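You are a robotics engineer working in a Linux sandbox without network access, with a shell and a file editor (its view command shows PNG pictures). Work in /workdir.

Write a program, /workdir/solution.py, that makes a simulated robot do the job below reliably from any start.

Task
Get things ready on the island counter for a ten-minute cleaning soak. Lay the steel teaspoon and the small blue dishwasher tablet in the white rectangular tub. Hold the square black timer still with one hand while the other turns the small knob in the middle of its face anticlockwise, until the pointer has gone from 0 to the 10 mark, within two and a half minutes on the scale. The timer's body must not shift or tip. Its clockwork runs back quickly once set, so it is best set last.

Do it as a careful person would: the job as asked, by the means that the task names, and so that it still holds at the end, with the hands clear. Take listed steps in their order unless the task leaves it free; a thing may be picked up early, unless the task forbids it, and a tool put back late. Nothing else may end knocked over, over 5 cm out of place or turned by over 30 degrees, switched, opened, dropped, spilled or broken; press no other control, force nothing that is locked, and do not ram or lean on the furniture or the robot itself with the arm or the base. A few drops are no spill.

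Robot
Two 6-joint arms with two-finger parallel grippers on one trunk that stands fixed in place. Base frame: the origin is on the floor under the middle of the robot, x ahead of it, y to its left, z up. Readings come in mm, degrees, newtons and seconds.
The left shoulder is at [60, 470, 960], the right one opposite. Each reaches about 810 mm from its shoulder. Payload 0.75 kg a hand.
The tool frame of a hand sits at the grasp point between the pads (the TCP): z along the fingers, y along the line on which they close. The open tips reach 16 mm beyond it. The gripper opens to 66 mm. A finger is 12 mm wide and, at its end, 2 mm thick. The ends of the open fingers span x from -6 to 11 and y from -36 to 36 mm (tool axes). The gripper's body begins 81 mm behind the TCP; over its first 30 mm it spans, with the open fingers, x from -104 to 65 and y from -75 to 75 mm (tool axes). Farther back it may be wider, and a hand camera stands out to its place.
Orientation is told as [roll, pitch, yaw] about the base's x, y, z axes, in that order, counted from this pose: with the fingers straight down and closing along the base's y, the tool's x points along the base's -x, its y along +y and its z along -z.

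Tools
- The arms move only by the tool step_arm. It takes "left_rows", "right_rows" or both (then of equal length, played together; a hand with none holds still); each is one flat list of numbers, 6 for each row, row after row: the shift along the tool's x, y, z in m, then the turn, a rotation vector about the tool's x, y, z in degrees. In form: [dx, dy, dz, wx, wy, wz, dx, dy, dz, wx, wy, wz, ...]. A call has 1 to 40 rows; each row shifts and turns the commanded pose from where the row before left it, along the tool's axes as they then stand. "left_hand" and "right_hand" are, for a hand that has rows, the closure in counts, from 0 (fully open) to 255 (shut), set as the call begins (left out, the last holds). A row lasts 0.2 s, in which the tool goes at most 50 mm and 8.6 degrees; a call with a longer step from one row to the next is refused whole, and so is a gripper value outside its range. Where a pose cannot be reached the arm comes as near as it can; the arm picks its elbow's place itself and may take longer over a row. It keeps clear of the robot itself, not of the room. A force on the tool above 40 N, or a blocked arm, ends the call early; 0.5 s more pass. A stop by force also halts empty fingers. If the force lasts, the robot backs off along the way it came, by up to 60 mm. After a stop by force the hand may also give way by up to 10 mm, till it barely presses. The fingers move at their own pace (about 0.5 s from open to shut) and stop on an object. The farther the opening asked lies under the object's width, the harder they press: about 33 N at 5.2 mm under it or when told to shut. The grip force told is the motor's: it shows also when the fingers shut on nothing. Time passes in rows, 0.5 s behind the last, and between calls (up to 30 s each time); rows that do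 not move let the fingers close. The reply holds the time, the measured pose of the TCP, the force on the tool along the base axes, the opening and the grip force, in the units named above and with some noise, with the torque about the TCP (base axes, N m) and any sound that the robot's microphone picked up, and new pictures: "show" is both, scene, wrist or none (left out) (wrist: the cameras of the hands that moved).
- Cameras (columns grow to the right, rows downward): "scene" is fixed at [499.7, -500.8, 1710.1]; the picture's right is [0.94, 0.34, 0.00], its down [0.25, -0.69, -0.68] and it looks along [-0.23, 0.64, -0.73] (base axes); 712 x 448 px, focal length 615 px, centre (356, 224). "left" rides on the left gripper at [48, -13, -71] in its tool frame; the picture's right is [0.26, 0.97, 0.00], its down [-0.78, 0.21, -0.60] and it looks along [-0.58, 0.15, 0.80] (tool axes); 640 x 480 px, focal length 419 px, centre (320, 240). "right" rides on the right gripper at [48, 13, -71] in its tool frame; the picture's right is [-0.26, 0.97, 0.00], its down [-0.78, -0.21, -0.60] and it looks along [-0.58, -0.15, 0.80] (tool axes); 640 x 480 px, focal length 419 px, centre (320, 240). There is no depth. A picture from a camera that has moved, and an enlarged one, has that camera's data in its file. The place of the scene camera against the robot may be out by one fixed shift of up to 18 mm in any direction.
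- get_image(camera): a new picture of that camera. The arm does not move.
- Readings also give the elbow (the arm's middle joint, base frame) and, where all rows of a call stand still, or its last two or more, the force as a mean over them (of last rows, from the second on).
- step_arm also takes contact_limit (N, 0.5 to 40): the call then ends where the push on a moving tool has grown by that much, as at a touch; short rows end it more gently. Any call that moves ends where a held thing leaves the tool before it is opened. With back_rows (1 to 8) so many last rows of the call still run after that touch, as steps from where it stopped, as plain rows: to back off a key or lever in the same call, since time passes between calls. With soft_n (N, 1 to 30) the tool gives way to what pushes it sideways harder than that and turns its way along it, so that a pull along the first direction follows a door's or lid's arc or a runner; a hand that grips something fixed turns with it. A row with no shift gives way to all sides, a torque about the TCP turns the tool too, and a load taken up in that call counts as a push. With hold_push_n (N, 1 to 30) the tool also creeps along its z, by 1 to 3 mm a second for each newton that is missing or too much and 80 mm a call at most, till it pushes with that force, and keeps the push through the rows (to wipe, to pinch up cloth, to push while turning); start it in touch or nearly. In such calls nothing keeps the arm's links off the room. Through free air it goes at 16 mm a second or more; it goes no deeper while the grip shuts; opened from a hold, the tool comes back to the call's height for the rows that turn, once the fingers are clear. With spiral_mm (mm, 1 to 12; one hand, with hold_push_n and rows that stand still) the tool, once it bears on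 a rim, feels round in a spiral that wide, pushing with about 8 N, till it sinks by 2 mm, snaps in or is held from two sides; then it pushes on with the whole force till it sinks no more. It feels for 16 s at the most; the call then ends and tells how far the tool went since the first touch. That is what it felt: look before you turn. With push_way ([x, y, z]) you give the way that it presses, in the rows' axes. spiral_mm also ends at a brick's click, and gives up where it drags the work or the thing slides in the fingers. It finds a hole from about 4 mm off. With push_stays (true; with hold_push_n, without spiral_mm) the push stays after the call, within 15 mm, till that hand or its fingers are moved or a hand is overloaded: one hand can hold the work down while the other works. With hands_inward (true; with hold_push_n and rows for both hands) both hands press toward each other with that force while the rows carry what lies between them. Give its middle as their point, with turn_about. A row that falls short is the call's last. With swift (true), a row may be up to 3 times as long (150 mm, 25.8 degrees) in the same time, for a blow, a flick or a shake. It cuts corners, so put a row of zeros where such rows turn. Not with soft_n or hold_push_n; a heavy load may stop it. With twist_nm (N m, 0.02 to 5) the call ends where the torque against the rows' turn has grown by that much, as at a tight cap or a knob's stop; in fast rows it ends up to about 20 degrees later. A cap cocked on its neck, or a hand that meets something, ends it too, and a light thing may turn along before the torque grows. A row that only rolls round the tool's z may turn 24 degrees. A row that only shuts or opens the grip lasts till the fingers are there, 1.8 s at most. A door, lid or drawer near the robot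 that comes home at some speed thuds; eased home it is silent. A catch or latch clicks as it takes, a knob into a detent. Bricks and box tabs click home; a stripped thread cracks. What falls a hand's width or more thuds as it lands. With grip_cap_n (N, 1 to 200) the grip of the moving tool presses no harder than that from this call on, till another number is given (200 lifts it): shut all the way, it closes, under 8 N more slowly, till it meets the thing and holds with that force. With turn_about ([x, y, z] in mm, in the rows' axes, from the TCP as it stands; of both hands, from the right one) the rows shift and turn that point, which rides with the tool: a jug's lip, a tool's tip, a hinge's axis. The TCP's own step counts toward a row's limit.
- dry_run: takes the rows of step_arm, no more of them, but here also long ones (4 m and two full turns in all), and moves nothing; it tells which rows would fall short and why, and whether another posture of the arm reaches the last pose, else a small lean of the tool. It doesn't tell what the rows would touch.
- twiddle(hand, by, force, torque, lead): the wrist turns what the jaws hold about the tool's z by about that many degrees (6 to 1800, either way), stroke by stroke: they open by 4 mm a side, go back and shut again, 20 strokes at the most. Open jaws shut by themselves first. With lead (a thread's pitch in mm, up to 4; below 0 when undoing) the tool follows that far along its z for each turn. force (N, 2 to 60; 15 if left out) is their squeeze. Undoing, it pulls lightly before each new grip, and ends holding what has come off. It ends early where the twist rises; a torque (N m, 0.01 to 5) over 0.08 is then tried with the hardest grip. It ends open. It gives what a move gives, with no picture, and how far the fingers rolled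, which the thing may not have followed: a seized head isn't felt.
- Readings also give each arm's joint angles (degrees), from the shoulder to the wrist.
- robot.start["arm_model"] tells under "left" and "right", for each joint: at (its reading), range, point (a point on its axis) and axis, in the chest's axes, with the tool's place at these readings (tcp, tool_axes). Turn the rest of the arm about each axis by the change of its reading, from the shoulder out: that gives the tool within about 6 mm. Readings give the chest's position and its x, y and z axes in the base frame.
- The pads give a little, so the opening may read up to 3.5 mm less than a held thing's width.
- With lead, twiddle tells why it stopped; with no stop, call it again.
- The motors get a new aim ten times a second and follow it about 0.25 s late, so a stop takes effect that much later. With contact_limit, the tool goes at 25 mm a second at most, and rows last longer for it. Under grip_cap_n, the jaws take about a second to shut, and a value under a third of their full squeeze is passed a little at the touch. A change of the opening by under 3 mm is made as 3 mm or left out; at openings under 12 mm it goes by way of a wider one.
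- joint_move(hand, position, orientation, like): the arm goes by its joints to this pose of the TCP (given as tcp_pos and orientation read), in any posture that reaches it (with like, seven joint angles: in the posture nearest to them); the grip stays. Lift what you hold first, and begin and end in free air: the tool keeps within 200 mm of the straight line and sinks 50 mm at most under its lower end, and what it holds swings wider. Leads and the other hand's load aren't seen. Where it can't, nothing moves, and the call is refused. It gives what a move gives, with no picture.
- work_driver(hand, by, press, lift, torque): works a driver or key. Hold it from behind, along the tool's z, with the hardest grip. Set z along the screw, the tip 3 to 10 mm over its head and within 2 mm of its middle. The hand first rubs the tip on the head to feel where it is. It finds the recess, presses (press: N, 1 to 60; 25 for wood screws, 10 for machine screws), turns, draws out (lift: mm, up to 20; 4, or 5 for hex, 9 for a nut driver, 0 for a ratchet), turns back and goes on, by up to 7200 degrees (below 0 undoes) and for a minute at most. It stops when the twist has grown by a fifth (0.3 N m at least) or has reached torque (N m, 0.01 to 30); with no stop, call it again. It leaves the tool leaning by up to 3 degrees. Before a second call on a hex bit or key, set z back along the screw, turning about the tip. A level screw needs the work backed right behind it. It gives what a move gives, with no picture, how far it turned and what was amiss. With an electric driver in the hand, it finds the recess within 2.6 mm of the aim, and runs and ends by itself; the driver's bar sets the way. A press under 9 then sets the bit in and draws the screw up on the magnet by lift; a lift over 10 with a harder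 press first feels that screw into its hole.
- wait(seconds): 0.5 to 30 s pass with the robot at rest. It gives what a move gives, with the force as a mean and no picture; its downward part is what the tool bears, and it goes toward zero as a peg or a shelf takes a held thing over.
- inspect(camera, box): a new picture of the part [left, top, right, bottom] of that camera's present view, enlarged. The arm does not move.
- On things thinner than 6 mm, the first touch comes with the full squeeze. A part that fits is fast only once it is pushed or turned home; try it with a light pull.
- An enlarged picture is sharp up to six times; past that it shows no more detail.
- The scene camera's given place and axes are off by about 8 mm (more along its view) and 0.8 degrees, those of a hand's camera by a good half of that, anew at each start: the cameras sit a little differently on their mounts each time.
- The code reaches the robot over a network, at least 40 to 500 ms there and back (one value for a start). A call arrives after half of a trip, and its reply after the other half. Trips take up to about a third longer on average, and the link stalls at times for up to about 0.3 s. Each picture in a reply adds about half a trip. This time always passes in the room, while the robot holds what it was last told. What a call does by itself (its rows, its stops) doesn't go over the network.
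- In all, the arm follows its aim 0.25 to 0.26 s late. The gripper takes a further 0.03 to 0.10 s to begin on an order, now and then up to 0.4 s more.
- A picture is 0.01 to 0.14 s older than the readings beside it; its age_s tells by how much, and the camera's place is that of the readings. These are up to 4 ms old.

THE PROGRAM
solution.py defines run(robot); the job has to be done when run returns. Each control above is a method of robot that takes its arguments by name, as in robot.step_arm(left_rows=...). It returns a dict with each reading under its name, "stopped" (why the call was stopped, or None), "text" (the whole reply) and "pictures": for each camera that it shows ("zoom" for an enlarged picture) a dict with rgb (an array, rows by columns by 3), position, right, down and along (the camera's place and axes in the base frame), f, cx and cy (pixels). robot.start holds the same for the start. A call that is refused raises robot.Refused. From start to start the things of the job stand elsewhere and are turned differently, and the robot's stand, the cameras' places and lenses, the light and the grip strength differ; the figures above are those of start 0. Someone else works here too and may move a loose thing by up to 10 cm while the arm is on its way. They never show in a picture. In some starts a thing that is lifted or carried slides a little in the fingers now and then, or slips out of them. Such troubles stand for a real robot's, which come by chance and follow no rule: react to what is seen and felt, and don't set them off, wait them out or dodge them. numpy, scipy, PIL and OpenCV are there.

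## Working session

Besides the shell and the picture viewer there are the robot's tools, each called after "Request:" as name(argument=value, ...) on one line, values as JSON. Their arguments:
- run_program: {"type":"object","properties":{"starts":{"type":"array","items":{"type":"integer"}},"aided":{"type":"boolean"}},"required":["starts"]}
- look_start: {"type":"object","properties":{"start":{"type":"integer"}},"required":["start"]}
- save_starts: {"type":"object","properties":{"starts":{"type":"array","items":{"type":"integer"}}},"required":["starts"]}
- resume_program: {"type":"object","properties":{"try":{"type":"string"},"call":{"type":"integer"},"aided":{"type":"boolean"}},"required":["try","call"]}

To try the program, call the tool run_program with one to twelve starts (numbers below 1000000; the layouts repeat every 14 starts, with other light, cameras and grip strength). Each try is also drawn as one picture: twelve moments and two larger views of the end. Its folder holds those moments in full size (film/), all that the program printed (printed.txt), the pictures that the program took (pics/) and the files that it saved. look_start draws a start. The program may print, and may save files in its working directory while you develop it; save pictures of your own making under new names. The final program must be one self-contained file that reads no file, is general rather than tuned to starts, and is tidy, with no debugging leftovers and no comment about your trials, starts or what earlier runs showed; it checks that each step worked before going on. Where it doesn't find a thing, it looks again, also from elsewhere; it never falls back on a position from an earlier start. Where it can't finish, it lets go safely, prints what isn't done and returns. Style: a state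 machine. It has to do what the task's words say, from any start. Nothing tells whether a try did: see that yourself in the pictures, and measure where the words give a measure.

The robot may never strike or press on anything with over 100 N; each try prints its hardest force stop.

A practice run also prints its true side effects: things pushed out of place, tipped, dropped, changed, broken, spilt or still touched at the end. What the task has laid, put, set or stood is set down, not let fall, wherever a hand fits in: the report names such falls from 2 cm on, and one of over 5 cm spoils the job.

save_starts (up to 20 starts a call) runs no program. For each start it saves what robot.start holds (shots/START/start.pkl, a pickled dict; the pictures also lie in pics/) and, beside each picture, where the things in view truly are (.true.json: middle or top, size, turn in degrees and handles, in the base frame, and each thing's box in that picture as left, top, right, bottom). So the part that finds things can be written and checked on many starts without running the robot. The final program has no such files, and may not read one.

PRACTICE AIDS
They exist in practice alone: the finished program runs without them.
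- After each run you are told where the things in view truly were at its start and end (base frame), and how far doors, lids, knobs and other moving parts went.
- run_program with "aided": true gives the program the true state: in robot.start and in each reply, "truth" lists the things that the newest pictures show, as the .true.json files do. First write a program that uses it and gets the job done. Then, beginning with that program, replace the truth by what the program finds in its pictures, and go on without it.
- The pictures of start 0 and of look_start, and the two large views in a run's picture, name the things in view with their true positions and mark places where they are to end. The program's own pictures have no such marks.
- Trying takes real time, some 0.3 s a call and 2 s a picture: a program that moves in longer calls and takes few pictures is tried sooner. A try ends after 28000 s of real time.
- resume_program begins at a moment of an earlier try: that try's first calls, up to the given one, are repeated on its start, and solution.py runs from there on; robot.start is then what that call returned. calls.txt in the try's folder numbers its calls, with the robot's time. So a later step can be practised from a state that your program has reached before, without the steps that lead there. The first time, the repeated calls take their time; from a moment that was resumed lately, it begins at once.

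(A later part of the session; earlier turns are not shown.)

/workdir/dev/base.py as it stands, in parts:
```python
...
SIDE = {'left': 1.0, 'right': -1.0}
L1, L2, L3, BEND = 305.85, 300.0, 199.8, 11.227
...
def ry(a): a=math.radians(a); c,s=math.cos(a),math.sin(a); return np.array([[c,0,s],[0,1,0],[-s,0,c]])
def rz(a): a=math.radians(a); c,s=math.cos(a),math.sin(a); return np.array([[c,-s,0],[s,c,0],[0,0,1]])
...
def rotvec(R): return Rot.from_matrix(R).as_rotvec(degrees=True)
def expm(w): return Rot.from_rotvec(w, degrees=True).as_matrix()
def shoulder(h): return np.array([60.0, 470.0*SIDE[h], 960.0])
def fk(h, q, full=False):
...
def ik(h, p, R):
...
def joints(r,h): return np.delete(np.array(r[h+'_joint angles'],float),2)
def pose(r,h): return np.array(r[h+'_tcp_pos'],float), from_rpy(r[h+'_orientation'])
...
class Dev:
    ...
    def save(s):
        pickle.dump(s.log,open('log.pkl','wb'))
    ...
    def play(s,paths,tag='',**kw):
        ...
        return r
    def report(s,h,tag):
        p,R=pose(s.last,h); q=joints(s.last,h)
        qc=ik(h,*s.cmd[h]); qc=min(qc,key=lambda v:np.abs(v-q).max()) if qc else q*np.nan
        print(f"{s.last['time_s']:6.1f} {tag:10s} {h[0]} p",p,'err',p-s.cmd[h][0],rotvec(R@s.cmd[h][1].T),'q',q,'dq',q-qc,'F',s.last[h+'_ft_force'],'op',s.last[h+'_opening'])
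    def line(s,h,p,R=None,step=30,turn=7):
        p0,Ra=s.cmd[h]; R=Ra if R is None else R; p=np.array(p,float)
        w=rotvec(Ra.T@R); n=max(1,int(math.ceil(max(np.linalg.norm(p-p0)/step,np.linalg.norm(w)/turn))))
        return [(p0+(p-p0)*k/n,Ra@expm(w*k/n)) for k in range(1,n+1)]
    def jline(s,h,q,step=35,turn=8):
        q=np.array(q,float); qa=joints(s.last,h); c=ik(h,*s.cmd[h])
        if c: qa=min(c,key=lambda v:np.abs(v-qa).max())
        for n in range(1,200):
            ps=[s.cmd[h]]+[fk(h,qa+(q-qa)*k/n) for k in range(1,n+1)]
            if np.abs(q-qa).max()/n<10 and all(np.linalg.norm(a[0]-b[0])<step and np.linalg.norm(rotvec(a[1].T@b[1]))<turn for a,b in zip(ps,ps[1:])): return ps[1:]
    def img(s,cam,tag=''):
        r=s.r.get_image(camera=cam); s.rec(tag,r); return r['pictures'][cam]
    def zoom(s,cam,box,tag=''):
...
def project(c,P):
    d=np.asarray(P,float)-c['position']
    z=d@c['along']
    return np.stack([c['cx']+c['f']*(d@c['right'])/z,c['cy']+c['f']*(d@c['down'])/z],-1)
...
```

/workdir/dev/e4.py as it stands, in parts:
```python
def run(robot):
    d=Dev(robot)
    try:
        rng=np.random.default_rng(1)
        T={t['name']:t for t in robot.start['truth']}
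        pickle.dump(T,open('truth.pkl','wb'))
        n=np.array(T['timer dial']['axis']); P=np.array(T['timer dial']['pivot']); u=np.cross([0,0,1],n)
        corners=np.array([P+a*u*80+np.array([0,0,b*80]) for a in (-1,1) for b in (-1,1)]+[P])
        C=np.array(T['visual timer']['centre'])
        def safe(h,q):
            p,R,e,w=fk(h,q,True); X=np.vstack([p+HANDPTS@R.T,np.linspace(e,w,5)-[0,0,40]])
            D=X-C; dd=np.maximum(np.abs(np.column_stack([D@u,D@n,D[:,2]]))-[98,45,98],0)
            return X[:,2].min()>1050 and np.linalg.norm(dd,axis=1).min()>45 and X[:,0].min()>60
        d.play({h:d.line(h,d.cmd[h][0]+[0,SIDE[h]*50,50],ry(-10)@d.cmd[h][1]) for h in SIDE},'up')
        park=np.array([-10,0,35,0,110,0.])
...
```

```bash
cd /workdir/dev && cat > fit0.py <<'EOF'
from base import *
from scipy.optimize import least_squares
def sample(g,xy):
    xy=np.asarray(xy,np.float32); sh=xy.shape[:-1]; m=xy.reshape(sh[0],-1,2)-0.5
    return cv2.remap(g,m[...,0],m[...,1],cv2.INTER_LINEAR,borderMode=cv2.BORDER_REPLICATE).reshape(sh+g.shape[2:])
t=np.radians(np.arange(17)*22.5); FACE=88*np.column_stack([np.sign(np.cos(t))*np.abs(np.round(np.cos(t),9))**.3,np.sign(np.sin(t))*np.abs(np.round(np.sin(t),9))**.3])
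def face_probes():
    P=[];N=[];K=[]
    for a,b in zip(FACE,FACE[1:]):
        L=np.linalg.norm(b-a); n=max(2,int(L/6)); tt=(b-a)/L
        for k in range(n): P.append(a+(b-a)*(k+.5)/n); N.append([tt[1],-tt[0]]); K.append(0)
    for k in range(60):
        a=np.radians(6*k); r=np.array([-np.sin(a),np.cos(a)]); tt=np.array([r[1],-r[0]])
        if k==0: continue
        if k%5==0:
            for rr in (49,54): P.append(r*rr); N.append(tt); K.append(1)
        else: P.append(r*53.5); N.append(tt); K.append(2)
    return np.array(P),np.array(N),np.array(K)
FP,FN,FK=face_probes()
def measure(g,cam,P,N,Tn,ridge,reach):
    a=project(cam,P); t=project(cam,P+.5*Tn)-a; t/=np.linalg.norm(t,axis=1,keepdims=True)
    n=np.column_stack([t[:,1],-t[:,0]]); n*=np.sign(np.sum(n*(project(cam,P+.5*N)-a),1))[:,None]
    o=np.arange(-reach-2,reach+2.01,.5); al=np.array([-1.5,0,1.5])
    pr=sample(g,a[:,None,None]+n[:,None,None]*o[None,:,None,None]+t[:,None,None]*al[None,None,:,None]).mean(2)
    step=(pr[:,2:-6]-pr[:,6:-2])/(pr[:,2:-6]+pr[:,6:-2]+20)
    rid=(np.minimum(pr[:,:-8],pr[:,8:])*.2+.4*(pr[:,:-8]+pr[:,8:])-pr[:,4:-4])/(pr[:,:-8]+pr[:,8:]+20)
    step=(pr[:,2:-6]-pr[:,6:-2])/(pr.max(1,keepdims=True)+20)
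    s=np.where(ridge[:,None],rid*2,step); o=o[4:-4]
    j=s[:,1:-1].argmax(1)+1; i=np.arange(len(j)); y0,y1,y2=s[i,j-1],s[i,j],s[i,j+1]
    ok=(y1>=y0)&(y1>=y2)&(y1>np.where(ridge,.06,.2))
    off=o[j]+.25*(y0-y2)/np.minimum(y0-2*y1+y2,-1e-9)
    H,W=g.shape; ok&=(a[:,0]>4)&(a[:,0]<W-4)&(a[:,1]>4)&(a[:,1]<H-4)
    return a+n*off[:,None],n,ok
def moved(cam,x,about):
    R=expm(x[3:]); c=dict(cam); c['position']=about+R@(cam['position']-about)+x[:3]
    for k in ('right','down','along'): c[k]=R@cam[k]
    return c
def template():
    im=np.full((880,880),40,np.uint8); f=lambda p:np.round((np.array(p)*[4,-4]+440)*16).astype(np.int32)
    cv2.fillPoly(im,[f(FACE)],220,cv2.LINE_AA,4)
    for k in range(60):
        a=np.radians(6*k); r=np.array([-np.sin(a),np.cos(a)])
        cv2.line(im,tuple(f(r*56)),tuple(f(r*(46.5 if k%5==0 else 51))),40,5 if k%5==0 else 2,cv2.LINE_AA,4)
        if k%5==0:
            (w,h),_=cv2.getTextSize(str(k),0,2.1,9); c=f(r*71)//16
            cv2.putText(im,str(k),(int(c[0]-w/2),int(c[1]+h/2-2)),0,2.1,40,9,cv2.LINE_AA)
    return im
TPL=template()
def fit_face(cam,P0,n,dbg=None):
    g=cam['rgb'].astype(np.float32).mean(2); u=np.cross([0,0,1.],n); up=np.array([0,0,1.])
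    B=np.array([u,up]); about=cam['position']
    # coarse
    best=None
    gs=cv2.resize(g,None,fx=.5,fy=.5,interpolation=cv2.INTER_AREA); hp=lambda a:cv2.GaussianBlur(a,(0,0),1.2)-cv2.GaussianBlur(a,(0,0),5)
    G=cv2.copyMakeBorder(hp(gs),40,40,40,40,0)
    for roll in (-6,-3,0,3,6):
        c=moved(cam,np.r_[0,0,0,cam['along']*roll],about)
        q=np.array([[-110,110],[110,110],[110,-110],[-110,-110.]]); Hm=cv2.getPerspectiveTransform(np.float32([[0,0],[880,0],[880,880],[0,880]]),np.float32(project(c,P0+q@B)/2))
        w=cv2.warpPerspective(cv2.GaussianBlur(TPL,(0,0),3),Hm,(320,240),borderValue=40).astype(np.float32)
        r=cv2.matchTemplate(G,hp(w),cv2.TM_CCORR); j=np.unravel_index(r.argmax(),r.shape)
        if best is None or r.max()>best[0]: best=(r.max(),c,(np.array(j[::-1])-40)*2)
    _,c,sh=best
    a=project(c,P0); ray=lambda p:(lambda v:v/np.linalg.norm(v))(c['along']+c['right']*(p[0]-c['cx'])/c['f']+c['down']*(p[1]-c['cy'])/c['f'])
    c=moved(c,np.r_[0,0,0,np.degrees(np.cross(ray(a+sh),ray(a)))],about)
    P=P0+FP@B; N=FN@B; Tn=np.cross(N,n)
    for reach,kinds in ((10,(0,)),(6,(0,)),(3,(0,1)),(2,(0,1,2)),(1.5,(0,1,2))):
        m=np.isin(FK,kinds); hit,nn,ok=measure(g,c,P[m],N[m],Tn[m],FK[m]>0,reach)
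        X=P[m][ok]; hit=hit[ok]; nn=nn[ok]
        f=lambda x:np.r_[np.sum((project(moved(c,x,c['position']),X)-hit)*nn,1),x[:3]/30,x[3:]/8]
        s=least_squares(f,np.zeros(6),loss='cauchy',f_scale=reach/5); c=moved(c,s.x,c['position'])
    res=s.fun[:-6]; cov=np.linalg.inv(s.jac.T@s.jac)*.3**2
    if dbg is not None:
        im=cam['rgb'][:,:,::-1].copy()
        for p,e in zip(hit,res): cv2.circle(im,(int(p[0]),int(p[1])),1,(0,255,0) if abs(e)<.6 else (0,0,255),-1)
        dbg.append(im)
    return c,np.sum(np.abs(res)<.6),np.median(np.abs(res)),cov,(res,FK[m][ok])
if __name__=='__main__':
  out={}
  for s in (5,19,33):
    L=pickle.load(open(f'../runs/005_start{s}/log.pkl','rb')); T=pickle.load(open(f'../runs/005_start{s}/truth.pkl','rb'))
    n=np.array(T['timer dial']['axis']); P0=np.array(T['timer dial']['pivot']); dbg=[]
    for tag,cmd,r in L:
        if tag.startswith('view_') and r['pictures']:
            h=tag[5:]; cam=r['pictures'][h]
            c,k,med,cov,res=fit_face(cam,P0,n,dbg)
            C0=np.column_stack([cam[a] for a in ('right','down','along')]); C1=np.column_stack([c[a] for a in ('right','down','along')])
            D=C1@C0.T; p,R=pose(r,h); pt=c['position']+D@(p-cam['position'])
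            if s==5: print(s,h[0],k,round(med,2),'q',joints(r,h),'dp',pt-p,'dw',rotvec(D),'tool',rotvec(D)@R,'sd',np.sqrt(np.diag(cov))[[0,2,3,5]])
            out.setdefault((s,h),[]).append(dict(q=joints(r,h),p=p,R=R,cam0=(cam['position'],C0),cam1=(c['position'],C1),cov=cov,k=k,F=np.array(r[h+'_ft_force']),M=np.array(r[h+'_moment']),cmd=cmd[h]))
    cv2.imwrite(f'../my/fit{s}.png',np.vstack([np.hstack([cv2.resize(i,(400,300),interpolation=cv2.INTER_AREA) for i in dbg[k:k+4]]) for k in (0,4,16)]))
  pickle.dump(out,open('calib.pkl','wb'))
EOF
python3 fit0.py
```

```text
5 l 141 0.15 q [ 68.8  -9.2 109.1 -57.1  47.8  26.2] dp [-7.2 -7.9  5. ] dw [-1.2 -0.8 -2.4] tool [ 0.7 -2.6  0.5] sd [0.6 0.6 0.  0.1]
5 l 125 0.12 q [ 61.8  11.8  81.4 -47.9  57.1  -5.2] dp [-6.  -8.7  6.1] dw [-1.2 -1.1 -2.1] tool [-0.5 -2.5  0.4] sd [0.3 0.3 0.  0.1]
5 l 150 0.15 q [ 65.8  -1.3  94.5 -74.4  45.8 -96.4] dp [-11.3 -10.6   0.2] dw [-0.1 -0.4 -2.1] tool [-2.1  0.3  0.5] sd [0.5 0.3 0.  0.1]
5 l 141 0.12 q [ 75.7   5.7  76.  -59.5  75.7 -59.2] dp [ -6.3 -11.    3.9] dw [-0.8 -0.8 -2. ] tool [-2.1 -1.   0.3] sd [0.6 0.4 0.  0.1]
5 l 142 0.18 q [ 71.7   9.4  83.8 -76.3  60.2 -89. ] dp [ -9.6 -11.    0.2] dw [-0.1 -0.3 -2.2] tool [-2.1  0.1  0.4] sd [0.5 0.3 0.  0.1]
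5 l 153 0.16 q [ 62.    1.4  78.1 -16.9  68.4  32.4] dp [-1.4 -4.9  5. ] dw [-1.8 -1.9 -0.7] tool [ 0.9 -2.6  0.3] sd [0.6 0.6 0.  0.1]
5 l 134 0.14 q [ 79.8  40.7  30.6 -71.2  97.8 -71.8] dp [ -4.2 -10.8   4.5] dw [-0.5 -1.  -1.9] tool [-2.2 -0.4  0. ] sd [0.5 0.4 0.  0.1]
5 l 139 0.17 q [ 73.3   4.6  82.3 -56.3  74.1 -28.5] dp [ -5.2 -10.4   4.8] dw [-1.  -0.8 -2.2] tool [-1.5 -2.1  0.3] sd [0.7 0.5 0.  0.1]
5 l 131 0.16 q [  82.7   51.1   28.7  -81.6   87.8 -156.9] dp [-6.  -7.7  1.4] dw [-0.1 -0.7 -1.8] tool [-0.4  1.9  0.1] sd [0.5 0.5 0.  0.1]
5 l 149 0.16 q [ 70.2  12.7  70.7 -66.3  67.5 -95.4] dp [ -8.2 -10.9   2.6] dw [-0.4 -0.7 -2. ] tool [-2.1  0.4  0.4] sd [0.4 0.2 0.  0.1]
5 l 158 0.14 q [46.3 15.2 40.5  9.4 84.5 69.1] dp [-0.9 -1.7  2.8] dw [-1.4 -2.   0.7] tool [ 2.  -1.6  0.2] sd [0.5 0.3 0.  0.1]
5 l 156 0.17 q [37.5 -7.7 87.3 21.7 60.   9.3] dp [ 1.5 -0.7  3.2] dw [-1.2 -2.1  0.8] tool [ 0.1 -2.6  0.4] sd [0.5 0.4 0.1 0.1]
5 l 150 0.21 q [ 68.1  30.1  25.9 -26.3  97.2  50.8] dp [-1.4 -3.9  4.7] dw [-1.6 -2.  -0.6] tool [ 1.5 -2.2  0. ] sd [0.5 0.4 0.  0.1]
5 l 133 0.22 q [ 74.4  25.   53.8 -38.7  85.2  51.6] dp [-3.  -5.8  4.7] dw [-1.6 -1.8 -1.4] tool [ 1.4 -2.4  0.1] sd [0.5 0.9 0.  0.2]
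5 l 155 0.16 q [ 81.6  16.7  66.3 -49.3  73.6 106.3] dp [-5.6 -4.4  3.9] dw [-1.3 -1.4 -1.6] tool [ 2.5 -0.3  0.3] sd [0.5 1.  0.  0.2]
5 l 142 0.18 q [ 64.9  13.1  61.1 -24.8  81.3  23.1] dp [-1.4 -5.5  5. ] dw [-1.7 -1.9 -1. ] tool [ 0.4 -2.7  0.2] sd [0.5 0.5 0.  0.1]
5 r 125 0.23 q [ 65.1   2.6  97.  -51.3  50.1  54.1] dp [ 14.1 -14.7  -2. ] dw [ 0.1  2.1 -3.3] tool [1.6 2.5 2.6] sd [0.3 0.4 0.  0.1]
5 r 137 0.16 q [ 64.8  11.9  59.7 -27.1  72.7  91.9] dp [  7.6 -13.1  -8.3] dw [-0.2  2.9 -1.8] tool [2.4 1.2 2.1] sd [0.4 0.3 0.  0.1]
5 r 138 0.16 q [49.4  5.  67.1 -2.8 68.6 50.9] dp [  7.1 -10.4  -8.4] dw [-0.4  3.5 -0.9] tool [1.2 2.7 2.1] sd [0.4 0.3 0.  0.1]
5 r 95 0.16 q [ 76.9  13.2  86.5 -72.9  62.8 159.7] dp [ 13.4 -15.3  -5.3] dw [ 1.2  1.2 -2.7] tool [ 1.6 -1.6  2.3] sd [0.6 0.7 0.  0.2]
5 r 134 0.21 q [ 68.8  19.   54.3 -35.7  86.4  40.4] dp [ 10.3 -14.7  -3.5] dw [-0.2  2.5 -2.4] tool [0.7 2.9 1.8] sd [0.4 0.4 0.  0.1]
5 r 128 0.16 q [ 74.6  45.5  25.1 -73.5 102.1 -69.9] dp [11.9 -9.  -2.2] dw [ 1.4  1.5 -2.7] tool [-2.9 -0.1  1.6] sd [0.3 0.2 0.  0.1]
5 r 34 0.39 q [ 70.1  28.5  65.4 -56.2  69.7  89.4] dp [ 3.2  3.9 -8.5] dw [-1.3 -0.9 -7.8] tool [ 7.1 -1.9  3.1] sd [0.6 0.9 0.1 0.3]
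5 r 115 0.12 q [ 68.7  24.2  61.7 -48.   63.6 136.9] dp [  8.6 -13.4  -7.5] dw [ 0.5  2.2 -2.5] tool [ 2.4 -0.8  2.2] sd [0.3 0.3 0.  0.1]
5 r 128 0.14 q [ 65.4  30.1  44.3 -36.3  73.2 112.2] dp [  6.2 -12.9  -7.7] dw [ 0.2  2.6 -2. ] tool [2.6 0.3 2. ] sd [0.2 0.2 0.  0.1]
5 r 137 0.15 q [ 76.7  -0.1 104.7 -79.9  69.5 -30.8] dp [16.  -9.5  2.3] dw [ 1.4  0.6 -3.4] tool [-2.4  1.9  2.3] sd [0.5 0.5 0.  0.1]
5 r 132 0.22 q [ 72.9  15.2  78.3 -51.7  68.1  75.7] dp [ 12.  -16.1  -2.7] dw [ 0.2  1.9 -3.2] tool [2.2 1.9 2.2] sd [0.3 0.7 0.  0.2]
5 r 155 0.16 q [ 64.6  21.9  29.7 -24.2 105.8  21.8] dp [  9.7 -12.6  -5.2] dw [-0.6  2.9 -1.6] tool [-0.2  3.   1.5] sd [0.6 0.4 0.1 0.1]
5 r 47 0.38 q [ 70.1  10.4  86.7 -60.2  51.6 143.6] dp [ 7.3 -9.1  6.6] dw [ 0.8  3.6 -3.5] tool [ 3.7 -0.8  3.4] sd [0.8 0.7 0.1 0.2]
5 r 47 0.33 q [ 70.1  45.   33.5 -54.1  87.   79.9] dp [ 7.  -2.5 -7.9] dw [-0.6  0.6 -6. ] tool [ 5.4 -0.1  2.8] sd [0.4 0.8 0.1 0.2]
5 r 137 0.14 q [ 61.8  -5.5  84.8 -23.4  50.2 118.3] dp [  9.5 -10.1 -10.9] dw [-0.1  3.3 -1.5] tool [ 2.6 -0.1  2.5] sd [0.5 0.3 0.  0.1]
5 r 133 0.18 q [ 30.3  -2.1  99.9  45.9  39.1 -26.5] dp [ 6.  -1.5 -4.2] dw [0.7 3.4 0.9] tool [-1.7  2.1  2.4] sd [0.3 0.3 0.  0.1]
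```

View /workdir/my/fit5.png

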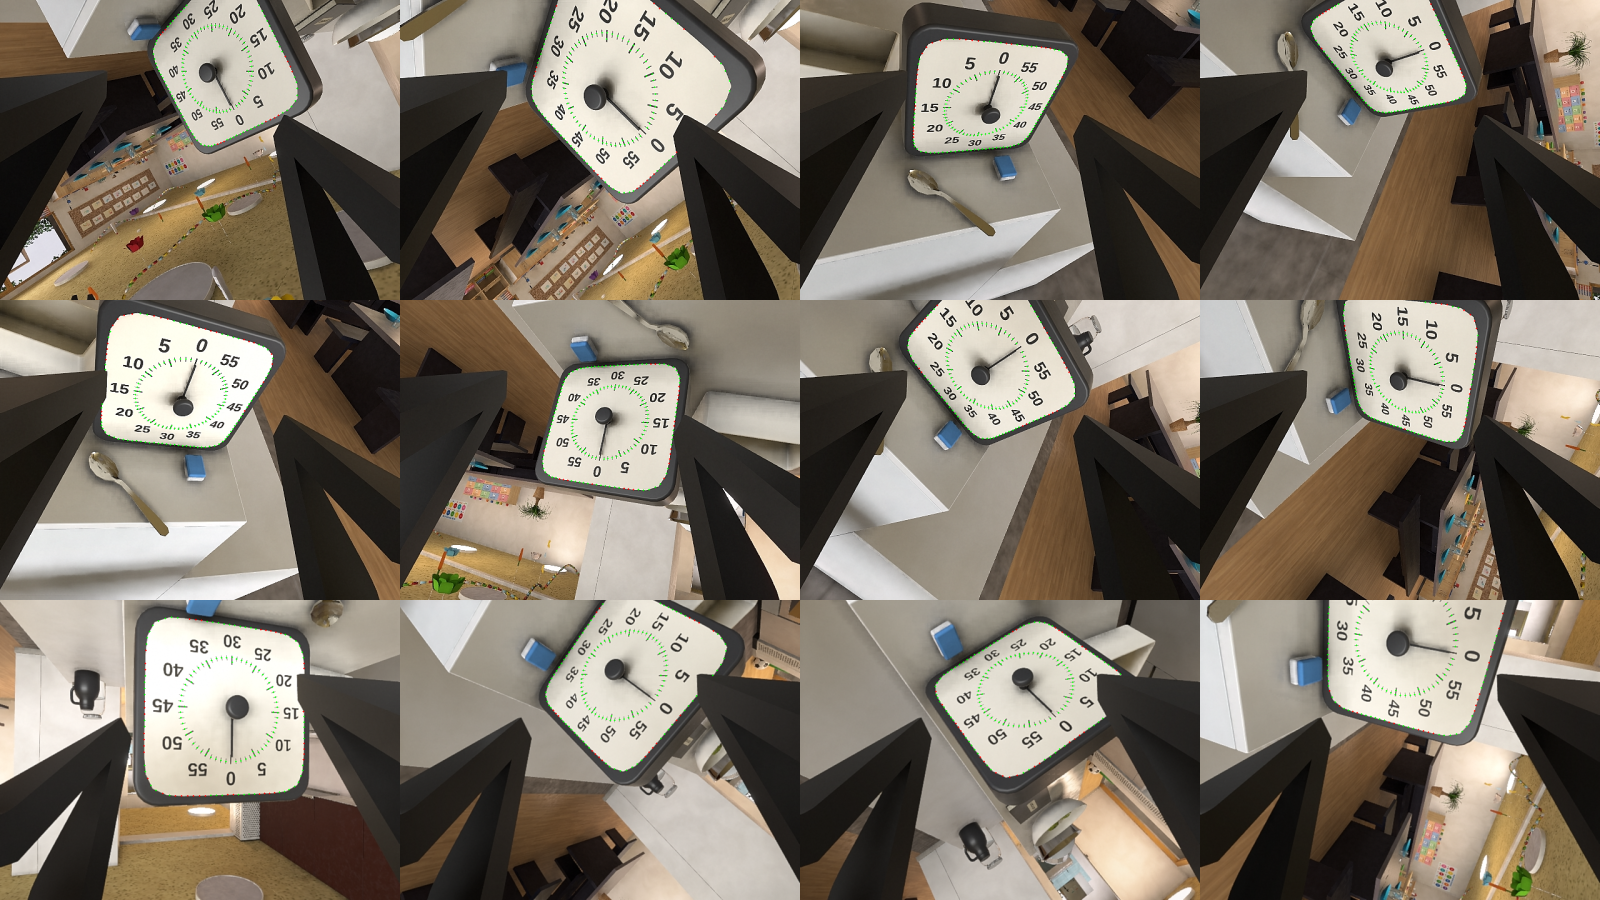

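```bash
cd /workdir/dev && cat > cal.py <<'EOF'
from base import *
from scipy.optimize import least_squares
np.set_printoptions(precision=2)
D=pickle.load(open('calib.pkl','rb'))
def frames(h,q):
    s=SIDE[h]; A=rz(-s*q[0]); S=shoulder(h); e=S+A@ry(q[1]+BEND)@np.array([0,0,L1]); B=A@ry(q[1]+q[2]); w=e+B[:,2]*L2
    C=B@rz(-s*q[3]); R=C@ry(q[4])@rz(-s*q[5])
    return [S,S,e,w,w,w],[np.array([0,0,-s]),A[:,1],A[:,1],-s*B[:,2],C[:,1],-s*R[:,2]],R,e,w
def grav(h,q):
    o,a,R,e,w=frames(h,q); S=o[0]
    ms=[(0.8,S+(e-S)*.7,1),(0.32,e+(w-e)*.35,2),(0.41,e+(w-e)*.85,3),(0.12,w+R[:,2]*45,4),(0.7,w+R[:,2]*110-R[:,0]*10,5)]
    return np.array([sum(np.cross((c-o[j])/1000,[0,0,-9.81*m])@a[j] for m,c,k in ms if k>=j) for j in range(6)])
if __name__=='__main__':
 for mode in ('off','off+sag','off+sag+wristsign'):
  print(mode)
  for (s,h),V in D.items():
    V=[v for v in V if v['k']>90]
    for v in V: v['g']=grav(h,v['q'])
    def res(x,raw=False):
        out=[]
        for v in V:
            dq=x[:6].copy()
            if 'sag' in mode: dq+=x[12:18]*v['g']
            if 'sign' in mode: dq+=x[18:24]*np.tanh(v['g']/0.05)
            p0,Ra=fk(h,v['q']); p1,R1=fk(h,v['q']+dq); Dm=R1@Ra.T
            cp=p1+Dm@(v['cam0'][0]-p0)+R1@x[6:9]; C=R1@expm(x[9:12])@R1.T@Dm@v['cam0'][1]
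            e=np.r_[v['cam1'][0]-cp,rotvec(v['cam1'][1]@C.T)]
            out.append(e)
        out=np.array(out)
        if raw: return out
        return np.r_[(out/[1,1,1,.2,.2,.2]).ravel(),x[:6]/3,x[6:9]/4,x[9:12]/.5,x[12:18]/3,x[18:24]/1]
    r=least_squares(res,np.zeros(24)); x=r.x
    print(s,h[0],len(V),'rms',res(x,True).std(0),'off',x[:6],'cam',x[6:12],'\n      sag',x[13:18],'sign',x[19:24]) if mode!='off' else print(s,h[0],len(V),'rms',res(x,True).std(0),'off',x[:6],'cam',x[6:12])
EOF
python3 cal.py
```

```text
off
5 l 16 rms [1.19 0.67 0.44 0.16 0.2  0.1 ] off [ 0.71 -0.14  0.4  -0.89 -1.9   0.48] cam [-0.7   2.07 -1.95  0.24 -0.5  -0.03]
5 r 13 rms [1.78 1.16 0.81 0.24 0.32 0.22] off [-1.   -0.34 -0.27  1.38  2.2   0.72] cam [-3.19 -5.22  7.5   0.1   0.61  0.08]
19 l 16 rms [1.12 0.61 0.4  0.13 0.17 0.08] off [ 0.72 -0.18  0.47 -0.9  -1.98  0.47] cam [-5.63  3.48  3.57 -0.28 -0.26 -0.04]
19 r 14 rms [1.68 1.3  0.8  0.21 0.32 0.19] off [-1.01 -0.23 -0.33  1.3   2.19  0.71] cam [-0.21 -4.18  8.72 -0.07  0.4   0.07]
33 l 16 rms [1.24 0.71 0.42 0.16 0.2  0.11] off [ 0.71 -0.15  0.41 -0.91 -1.92  0.77] cam [-3.49 -1.16  3.74  0.65 -0.15  0.  ]
33 r 13 rms [1.81 1.09 0.7  0.23 0.33 0.22] off [-0.98 -0.31 -0.31  1.34  2.21  0.72] cam [-5.77 -3.13  7.17 -0.01  0.    0.04]
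off+sag
5 l 16 rms [1.26 0.86 0.45 0.12 0.13 0.09] off [ 0.82 -0.36  0.76 -0.94 -1.39  0.55] cam [-0.85  2.49 -1.15  0.14 -0.43 -0.04] 
      sag [ 0.01 -0.05  0.05 -1.75 -1.  ] sign [0. 0. 0. 0. 0.]
5 r 13 rms [1.83 1.35 0.75 0.16 0.26 0.18] off [-1.15  0.04 -1.72  1.49  1.76  0.56] cam [-2.71 -4.84  6.57  0.    0.61  0.07] 
      sag [-0.04  0.31 -0.02  1.62 -0.5 ] sign [0. 0. 0. 0. 0.]
19 l 16 rms [1.15 0.8  0.32 0.09 0.12 0.07] off [ 0.82 -0.43  1.04 -0.94 -1.57  0.54] cam [-5.81  3.81  4.33 -0.35 -0.2  -0.04] 
      sag [ 0.02 -0.1   0.03 -1.42 -1.14] sign [0. 0. 0. 0. 0.]
19 r 14 rms [1.8  1.37 0.78 0.15 0.25 0.17] off [-1.15 -0.1  -1.98  1.43  1.82  0.56] cam [ 0.23 -3.82  7.9  -0.14  0.39  0.06] 
      sag [-0.    0.37 -0.08  1.47 -0.13] sign [0. 0. 0. 0. 0.]
33 l 16 rms [1.32 0.91 0.41 0.12 0.12 0.08] off [ 0.82 -0.36  1.01 -0.96 -1.39  0.85] cam [-3.65 -0.72  4.56  0.55 -0.08 -0.  ] 
      sag [ 0.01 -0.1   0.04 -1.84 -1.33] sign [0. 0. 0. 0. 0.]
33 r 13 rms [1.83 1.35 0.66 0.16 0.26 0.17] off [-1.14  0.08 -1.68  1.47  1.77  0.56] cam [-5.24 -2.77  6.18 -0.1   0.01  0.03] 
      sag [-0.03  0.29 -0.08  1.65 -0.26] sign [0. 0. 0. 0. 0.]
off+sag+wristsign
5 l 16 rms [1.27 0.87 0.45 0.12 0.13 0.08] off [ 0.82 -0.3   0.74 -0.96 -1.68  0.56] cam [-0.83  2.47 -1.19  0.15 -0.42 -0.04] 
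      sag [ 0.01 -0.06  0.18 -1.79 -0.42] sign [-0.03  0.08 -0.06  0.3  -0.05]
5 r 13 rms [1.82 1.3  0.77 0.18 0.25 0.18] off [-1.16  0.03 -1.57  1.51  1.75  0.55] cam [-2.64 -4.85  6.55  0.01  0.63  0.07] 
      sag [-0.03  0.31  0.15  1.98 -0.36] sign [ 0.   -0.17 -0.12 -0.13 -0.01]
19 l 16 rms [1.15 0.81 0.32 0.09 0.11 0.07] off [ 0.82 -0.36  1.   -0.96 -1.77  0.54] cam [-5.78  3.8   4.28 -0.34 -0.19 -0.04] 
      sag [ 0.01 -0.12  0.15 -1.44 -0.27] sign [-0.04  0.11 -0.06  0.21 -0.08]
19 r 14 rms [1.8  1.33 0.79 0.16 0.25 0.16] off [-1.16 -0.09 -1.78  1.45  1.83  0.55] cam [ 0.28 -3.85  7.87 -0.13  0.4   0.06] 
      sag [ 0.    0.36  0.01  1.8  -0.24] sign [-0.01 -0.2  -0.07 -0.13  0.01]
33 l 16 rms [1.32 0.91 0.41 0.12 0.12 0.08] off [ 0.82 -0.31  0.96 -0.97 -1.7   0.85] cam [-3.64 -0.73  4.53  0.56 -0.07 -0.  ] 
      sag [ 0.01 -0.12  0.11 -1.88 -0.44] sign [-0.03  0.11 -0.04  0.32 -0.08]
33 r 13 rms [1.83 1.3  0.67 0.18 0.26 0.16] off [-1.15  0.06 -1.54  1.5   1.76  0.55] cam [-5.15 -2.78  6.14 -0.1   0.03  0.03] 
      sag [-0.03  0.29  0.12  2.08 -0.21] sign [ 0.01 -0.17 -0.14 -0.15  0.  ]
```

```bash
cd /workdir/dev && cat > cal2.py <<'EOF'
from cal import *
def fk2(h,q,dl=np.zeros(12),da=np.zeros(12)):
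    s=SIDE[h]; A=rz(-s*q[0]); S=shoulder(h)+dl[:3]; A1=A@expm([da[0],0,da[1]]); e=S+A1@ry(q[1]+BEND)@(np.array([0,0,L1])+dl[3:6]); B=A1@ry(q[1])@expm([da[2],0,da[3]])@ry(q[2]); w=e+B@(np.array([0,0,L2])+dl[6:9])
    C=B@rz(-s*q[3])@expm([da[4],0,0])@ry(q[4])@expm([da[5],0,0]); R=C@rz(-s*q[5])
    return w+C@(np.array([0,0,L3])+dl[9:12]),R
if __name__=='__main__':
 for mode in ('','scale','face','base','len','ax','sag','face+base','face+base+sag','face+sag+gain','face+sag+len','face+sag+base+sign','face+sag+base+cam'):
  o=[]
  for (s,h),V in D.items():
    if s==33: continue
    V=[v for v in V if v['k']>90]
    for v in V: v['g']=grav(h,v['q'])
    def res(x,raw=False):
        out=[]
        for v in V:
            dq=x[:6].copy(); dl=np.zeros(12); da=np.zeros(12)
            if 'sag' in mode: dq+=x[12:18]*v['g']
            if 'sign' in mode: dq+=x[50:56]*np.sign(v['g'])*(np.abs(v['g'])>1e-6)
            if 'gain' in mode or 'scale' in mode: dq+=x[18:24]*(v['q']-[50,10,70,0,70,0])/100
            if 'base' in mode: dl[:3]=x[24:27]
            if 'len' in mode: dl=x[24:36]
            if 'ax' in mode: da=x[36:48]
            p0,Ra=fk(h,v['q']); p1,R1=fk2(h,v['q']+dq,dl,da); Dm=R1@Ra.T
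            cp=p1+Dm@(v['cam0'][0]-p0)+R1@x[6:9]; C=R1@expm(x[9:12])@R1.T@Dm@v['cam0'][1]
            P0=np.array([550,-20,1048.]); c1=v['cam1'][0]
            if 'face' in mode: c1=P0+(c1-P0)*(1+x[48]/100)
            e=np.r_[c1-cp,rotvec(v['cam1'][1]@C.T)]
            out.append(e)
        out=np.array(out)
        if raw: return out
        return np.r_[(out/[.7,.7,.7,.1,.1,.1]).ravel(),x[:6]/3,x[6:9]/5,x[9:12]/.5,x[12:18]/3,x[18:24]/2,x[24:36]/10,x[36:48]/1,x[48:]/2]
    r=least_squares(res,np.zeros(56)); x=r.x; e=res(x,True); o.append([np.sqrt((e[:,:3]**2).mean()),np.sqrt((e[:,3:]**2).mean())])
    if mode in('face+base+sag','face+base','face+sag+base+sign'): print('   ',s,h,'off',x[:6],'cam',x[6:12],'sag',x[13:18],'base',x[24:27],'face',x[48:49],'sign',x[51:56])
  print(mode,np.array(o).ravel())
EOF
python3 cal2.py
```

```text
 [1.05 0.16 1.75 0.26 0.95 0.14 1.68 0.24]
scale [0.91 0.16 1.56 0.24 0.81 0.14 1.54 0.23]
face [1.05 0.16 1.66 0.26 0.96 0.14 1.6  0.24]
base [0.38 0.06 0.74 0.08 0.34 0.05 0.71 0.09]
len [0.33 0.06 0.45 0.08 0.28 0.05 0.53 0.09]
ax [0.74 0.1  1.18 0.14 0.61 0.08 1.14 0.15]
sag [1.01 0.11 1.6  0.2  0.9  0.09 1.56 0.18]
    5 left off [ 0.04 -0.25  0.25 -0.59 -2.22 -0.09] cam [-1.01  2.57 -0.1   0.11 -0.36 -0.02] sag [ 0.  0. -0. -0.  0.] base [-7.37 -1.61 -0.51] face [0.34] sign [0. 0. 0. 0. 0.]
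    5 right off [-0.02 -0.2   0.04  1.19  2.56  1.59] cam [ 1.02 -4.09 -1.59 -0.03  0.29  0.08] sag [-0.  0. -0.  0.  0.] base [10.88 -4.23  1.57] face [2.04] sign [0. 0. 0. 0. 0.]
    19 left off [ 0.16 -0.21  0.24 -0.64 -2.23 -0.03] cam [-5.38  3.8   4.03 -0.4  -0.13 -0.02] sag [-0.  0.  0. -0.  0.] base [-6.45 -1.06 -0.58] face [0.7] sign [0. 0. 0. 0. 0.]
    19 right off [-0.12 -0.15  0.01  1.16  2.55  1.49] cam [ 3.48 -3.28  1.01 -0.17  0.11  0.08] sag [-0.  0. -0. -0.  0.] base [10.53 -3.56  1.32] face [1.59] sign [0. 0. 0. 0. 0.]
face+base [0.37 0.06 0.56 0.08 0.32 0.05 0.6  0.09]
    5 left off [ 0.   -0.04  0.45 -0.51 -2.24 -0.13] cam [-1.02  2.6  -0.28  0.09 -0.37 -0.02] sag [-0.02 -0.07 -0.12  0.01 -0.08] base [-7.35 -1.63 -0.78] face [0.24] sign [0. 0. 0. 0. 0.]
    5 right off [-0.06 -0.09 -0.31  1.09  2.48  1.58] cam [ 0.85 -4.07 -0.96 -0.06  0.3   0.09] sag [-0.01  0.08  0.26  0.23 -0.8 ] base [10.18 -4.36  2.09] face [1.96] sign [0. 0. 0. 0. 0.]
    19 left off [ 0.1  -0.09  0.42 -0.54 -2.31 -0.09] cam [-5.35  3.77  3.71 -0.41 -0.15 -0.01] sag [-0.01 -0.06 -0.15  0.2  -0.13] base [-6.54 -1.17 -0.9 ] face [0.67] sign [0. 0. 0. 0. 0.]
    19 right off [-0.14 -0.24 -0.32  1.07  2.49  1.5 ] cam [ 3.53 -3.23  1.17 -0.2   0.11  0.08] sag [ 0.01  0.09  0.2   0.17 -0.86] base [10.04 -3.57  1.76] face [1.7] sign [0. 0. 0. 0. 0.]
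face+base+sag [0.36 0.05 0.53 0.06 0.32 0.04 0.59 0.08]
face+sag+gain [0.78 0.11 1.34 0.17 0.7  0.1  1.33 0.16]
face+sag+len [0.32 0.05 0.43 0.07 0.28 0.04 0.5  0.08]
    5 left off [ 0.01 -0.02  0.38 -0.55 -1.55 -0.12] cam [-1.05  2.59 -0.18  0.11 -0.36 -0.02] sag [-0.03 -0.09  0.06 -0.   -0.47] base [-7.32 -1.62 -0.74] face [0.21] sign [-0.01  0.17 -0.07 -0.69  0.01]
    5 right off [-0.04 -0.05 -0.17  1.08  2.5   1.59] cam [ 0.78 -4.09 -0.87 -0.07  0.28  0.09] sag [-0.01  0.06  0.21 -0.02 -0.64] base [10.35 -4.36  2.11] face [1.91] sign [-0.02 -0.08  0.03  0.07 -0.01]
    19 left off [ 0.1  -0.06  0.32 -0.56 -1.6  -0.08] cam [-5.36  3.77  3.75 -0.4  -0.15 -0.01] sag [-0.01 -0.07 -0.07  0.2  -0.24] base [-6.54 -1.17 -0.87] face [0.66] sign [-0.03  0.14 -0.03 -0.71  0.  ]
    19 right off [-0.13 -0.17 -0.19  1.05  2.5   1.52] cam [ 3.49 -3.22  1.19 -0.2   0.1   0.08] sag [ 0.01  0.08  0.14  0.02 -1.31] base [10.14 -3.57  1.8 ] face [1.69] sign [-0.07 -0.09  0.06  0.05  0.02]
face+sag+base+sign [0.37 0.05 0.55 0.06 0.32 0.04 0.6  0.08]
face+sag+base+cam [0.36 0.05 0.53 0.06 0.32 0.04 0.59 0.08]
```

```bash
cd /workdir/dev && sed -i 's/^    def report(s,h,tag):/    quiet=True\n    def report(s,h,tag):\n        if s.quiet: return/' base.py && cat > e5.py <<'EOF'
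def run(robot):
    d=Dev(robot)
    try:
        d.play({h:d.line(h,d.cmd[h][0]+[0,SIDE[h]*50,50],ry(-10)@d.cmd[h][1]) for h in SIDE},'up')
        for q0 in ([-5,5,70,0,100,0],[-5,45,35,40,60,60],[-5,20,75,-70,70,-90]):
            q0=np.array(q0,float)
            d.play({h:d.jline(h,q0) for h in SIDE},'go')
            for k in range(3): d.play({h:[fk(h,q0)]*5 for h in SIDE},'rest')
            cur=q0.copy()
            for sg,n in ((-1,10),(1,18),(-1,12)):
                for k in range(n):
                    cur=cur+sg*0.4
                    d.play({h:[fk(h,cur)]*2 for h in SIDE},'step')
            for k in range(6): d.play({h:[fk(h,cur)]*5 for h in SIDE},'rest')
    finally:
        d.save()
EOF
cat base.py e5.py > ../solution.py
```

```text
(no output)
```

Request:
run_program(starts=[0,4])

```text
start 0: the program ran to its end; ended at 193 s after 151 calls; force stops 1, the hardest at 40 N; side effects: none; picture: runs/006_start0/film.png
truly, at the start (base frame, mm): teaspoon middle [331.0, 124.0, 956.0], turned 27.0 degrees; white spoon tub top [490.0, 120.0, 954.0], turned 0.0 degrees; dishwasher tablet middle [343.0, 34.0, 958.0], turned -3.0 degrees; visual timer middle [465.0, -91.0, 1048.0], turned -87.0 degrees; timer dial middle [421.0, -94.0, 1048.0], turned to 0.0 degrees (shut 0.0, open 330.0); spoon tub middle [490.0, 120.0, 984.0], turned 0.0 degrees
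truly, at the end (base frame, mm): teaspoon middle [331.0, 124.0, 956.0], turned 27.0 degrees; white spoon tub top [490.0, 120.0, 954.0], turned 0.0 degrees; dishwasher tablet middle [343.0, 34.0, 958.0], turned -3.0 degrees; visual timer middle [465.0, -91.0, 1048.0], turned -87.0 degrees; timer dial middle [421.0, -94.0, 1048.0], turned to 0.0 degrees (shut 0.0, open 330.0)
truly, parts that move: timer dial turns from 0 (shut) to 330 (open) degrees: 0 at the start, 0 to 0 on the way, 0 at the end
STOPPED step stopped in row 2 (left hand): the force on the tool passed its limit at 40 N (the readings are from after the stop); the commanded pose is now the measured one

start 4: the program ran to its end; ended at 179 s after 151 calls; force stops 0; side effects: none; picture: runs/006_start4/film.png
truly, at the start (base frame, mm): teaspoon middle [380.0, 180.0, 955.0], turned 0.0 degrees; white spoon tub top [658.0, 195.0, 954.0], turned 163.0 degrees; dishwasher tablet middle [396.0, 237.0, 958.0], turned -3.0 degrees; visual timer middle [403.0, 36.0, 1048.0], turned 47.0 degrees; timer dial middle [435.0, 5.0, 1048.0], turned to 0.0 degrees (shut 0.0, open 330.0); spoon tub middle [658.0, 195.0, 984.0], turned 163.0 degrees
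truly, at the end (base frame, mm): teaspoon middle [380.0, 180.0, 955.0], turned 0.0 degrees; white spoon tub top [658.0, 195.0, 954.0], turned 163.0 degrees; dishwasher tablet middle [396.0, 237.0, 958.0], turned -3.0 degrees; visual timer middle [403.0, 36.0, 1048.0], turned 47.0 degrees; timer dial middle [435.0, 5.0, 1048.0], turned to 0.0 degrees (shut 0.0, open 330.0)
truly, parts that move: timer dial turns from 0 (shut) to 330 (open) degrees: 0 at the start, 0 to 0 on the way, 0 at the end
```

```bash
cd /workdir/dev && python3 -c "import matplotlib" ; cat > v.py <<'EOF'
from cal import *
def jac(h,q):
    o,a,R,e,w=frames(h,q); p=w+R[:,2]*L3
    return np.array([np.r_[np.cross(a[j],(p-o[j])/1000),a[j]] for j in range(6)]).T
def plot(series,W=1500,H=170):
    rows=[]
    for name,ys in series:
        im=np.full((H,W,3),255,np.uint8); lo=min(np.nanmin(y) for y in ys); hi=max(np.nanmax(y) for y in ys)
        Y=lambda v:int(H-8-(v-lo)/(hi-lo+1e-9)*(H-16))
        for g in range(int(np.ceil(lo)),int(hi)+1): cv2.line(im,(0,Y(g)),(W,Y(g)),(200,200,200) if g else (0,0,0))
        for y,c in zip(ys,[(255,0,0),(0,0,255),(0,160,0),(200,0,200)]):
            pts=np.array([[int(i*W/len(y)),Y(v)] for i,v in enumerate(y)]); cv2.polylines(im,[pts],False,c)
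            for p in pts: cv2.circle(im,tuple(map(int,p)),1,c,-1)
        cv2.putText(im,f'{name} {lo:.1f}..{hi:.1f}',(5,15),0,.5,(0,0,0)); rows.append(im)
    return np.vstack(rows)
if __name__=='__main__':
  S={}
  for s,h in ((4,'left'),(4,'right'),(0,'right'),(0,'left')):
    L=pickle.load(open(f'../runs/006_start{s}/log.pkl','rb'))[2:]
    dq=[];tau=[];g=[]
    for tag,cmd,r in L:
        q=joints(r,h); qc=min(ik(h,*cmd[h]),key=lambda v:np.abs(v-q).max()); dq.append(q-qc)
        tau.append(jac(h,q).T@np.r_[r.get(h+'_mean force',r[h+'_ft_force']),r[h+'_moment']]); g.append(grav(h,q))
        if r['stopped']: print(q,r[h+'_ft_force'])
    S[s,h]=map(np.array,(dq,tau,g)); S[s,h]=list(S[s,h])
  dq,tau,g=S[4,'left']; dq2,tau2,_=S[0,'right']
  cv2.imwrite('../my/p.png',plot([(f'j{j}',[dq[:,j],tau[:,j]/[1,4,4,1,1,1][j],dq2[:,j],tau2[:,j]/[1,4,4,1,1,1][j]]) for j in range(6)]))
  print(g[[10,60,110]]); print([r['time_s'] for _,_,r in L[:12]])
EOF
python3 v.py
```

```text
[-6.  46.9 33.7 39.9 60.  59.9] [-27.7, 2.5, -7.5]
[-6.1 46.9 34.2 40.3 59.7 59.1] [-26.8, -2.6, -8.9]
[[ 0.    5.44  3.8   0.02  0.22 -0.  ]
 [ 0.    9.5   4.26 -0.36  0.5   0.06]
 [ 0.    7.27  4.07  0.68  0.07 -0.  ]]
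[4.5, 6.2, 7.9, 9.6, 10.7, 11.9, 13.0, 14.1, 15.2, 16.4, 17.4, 18.5]Traceback (most recent call last):
  File "<string>", line 1, in <module>
    import matplotlib
ModuleNotFoundError: No module named 'matplotlib'
```

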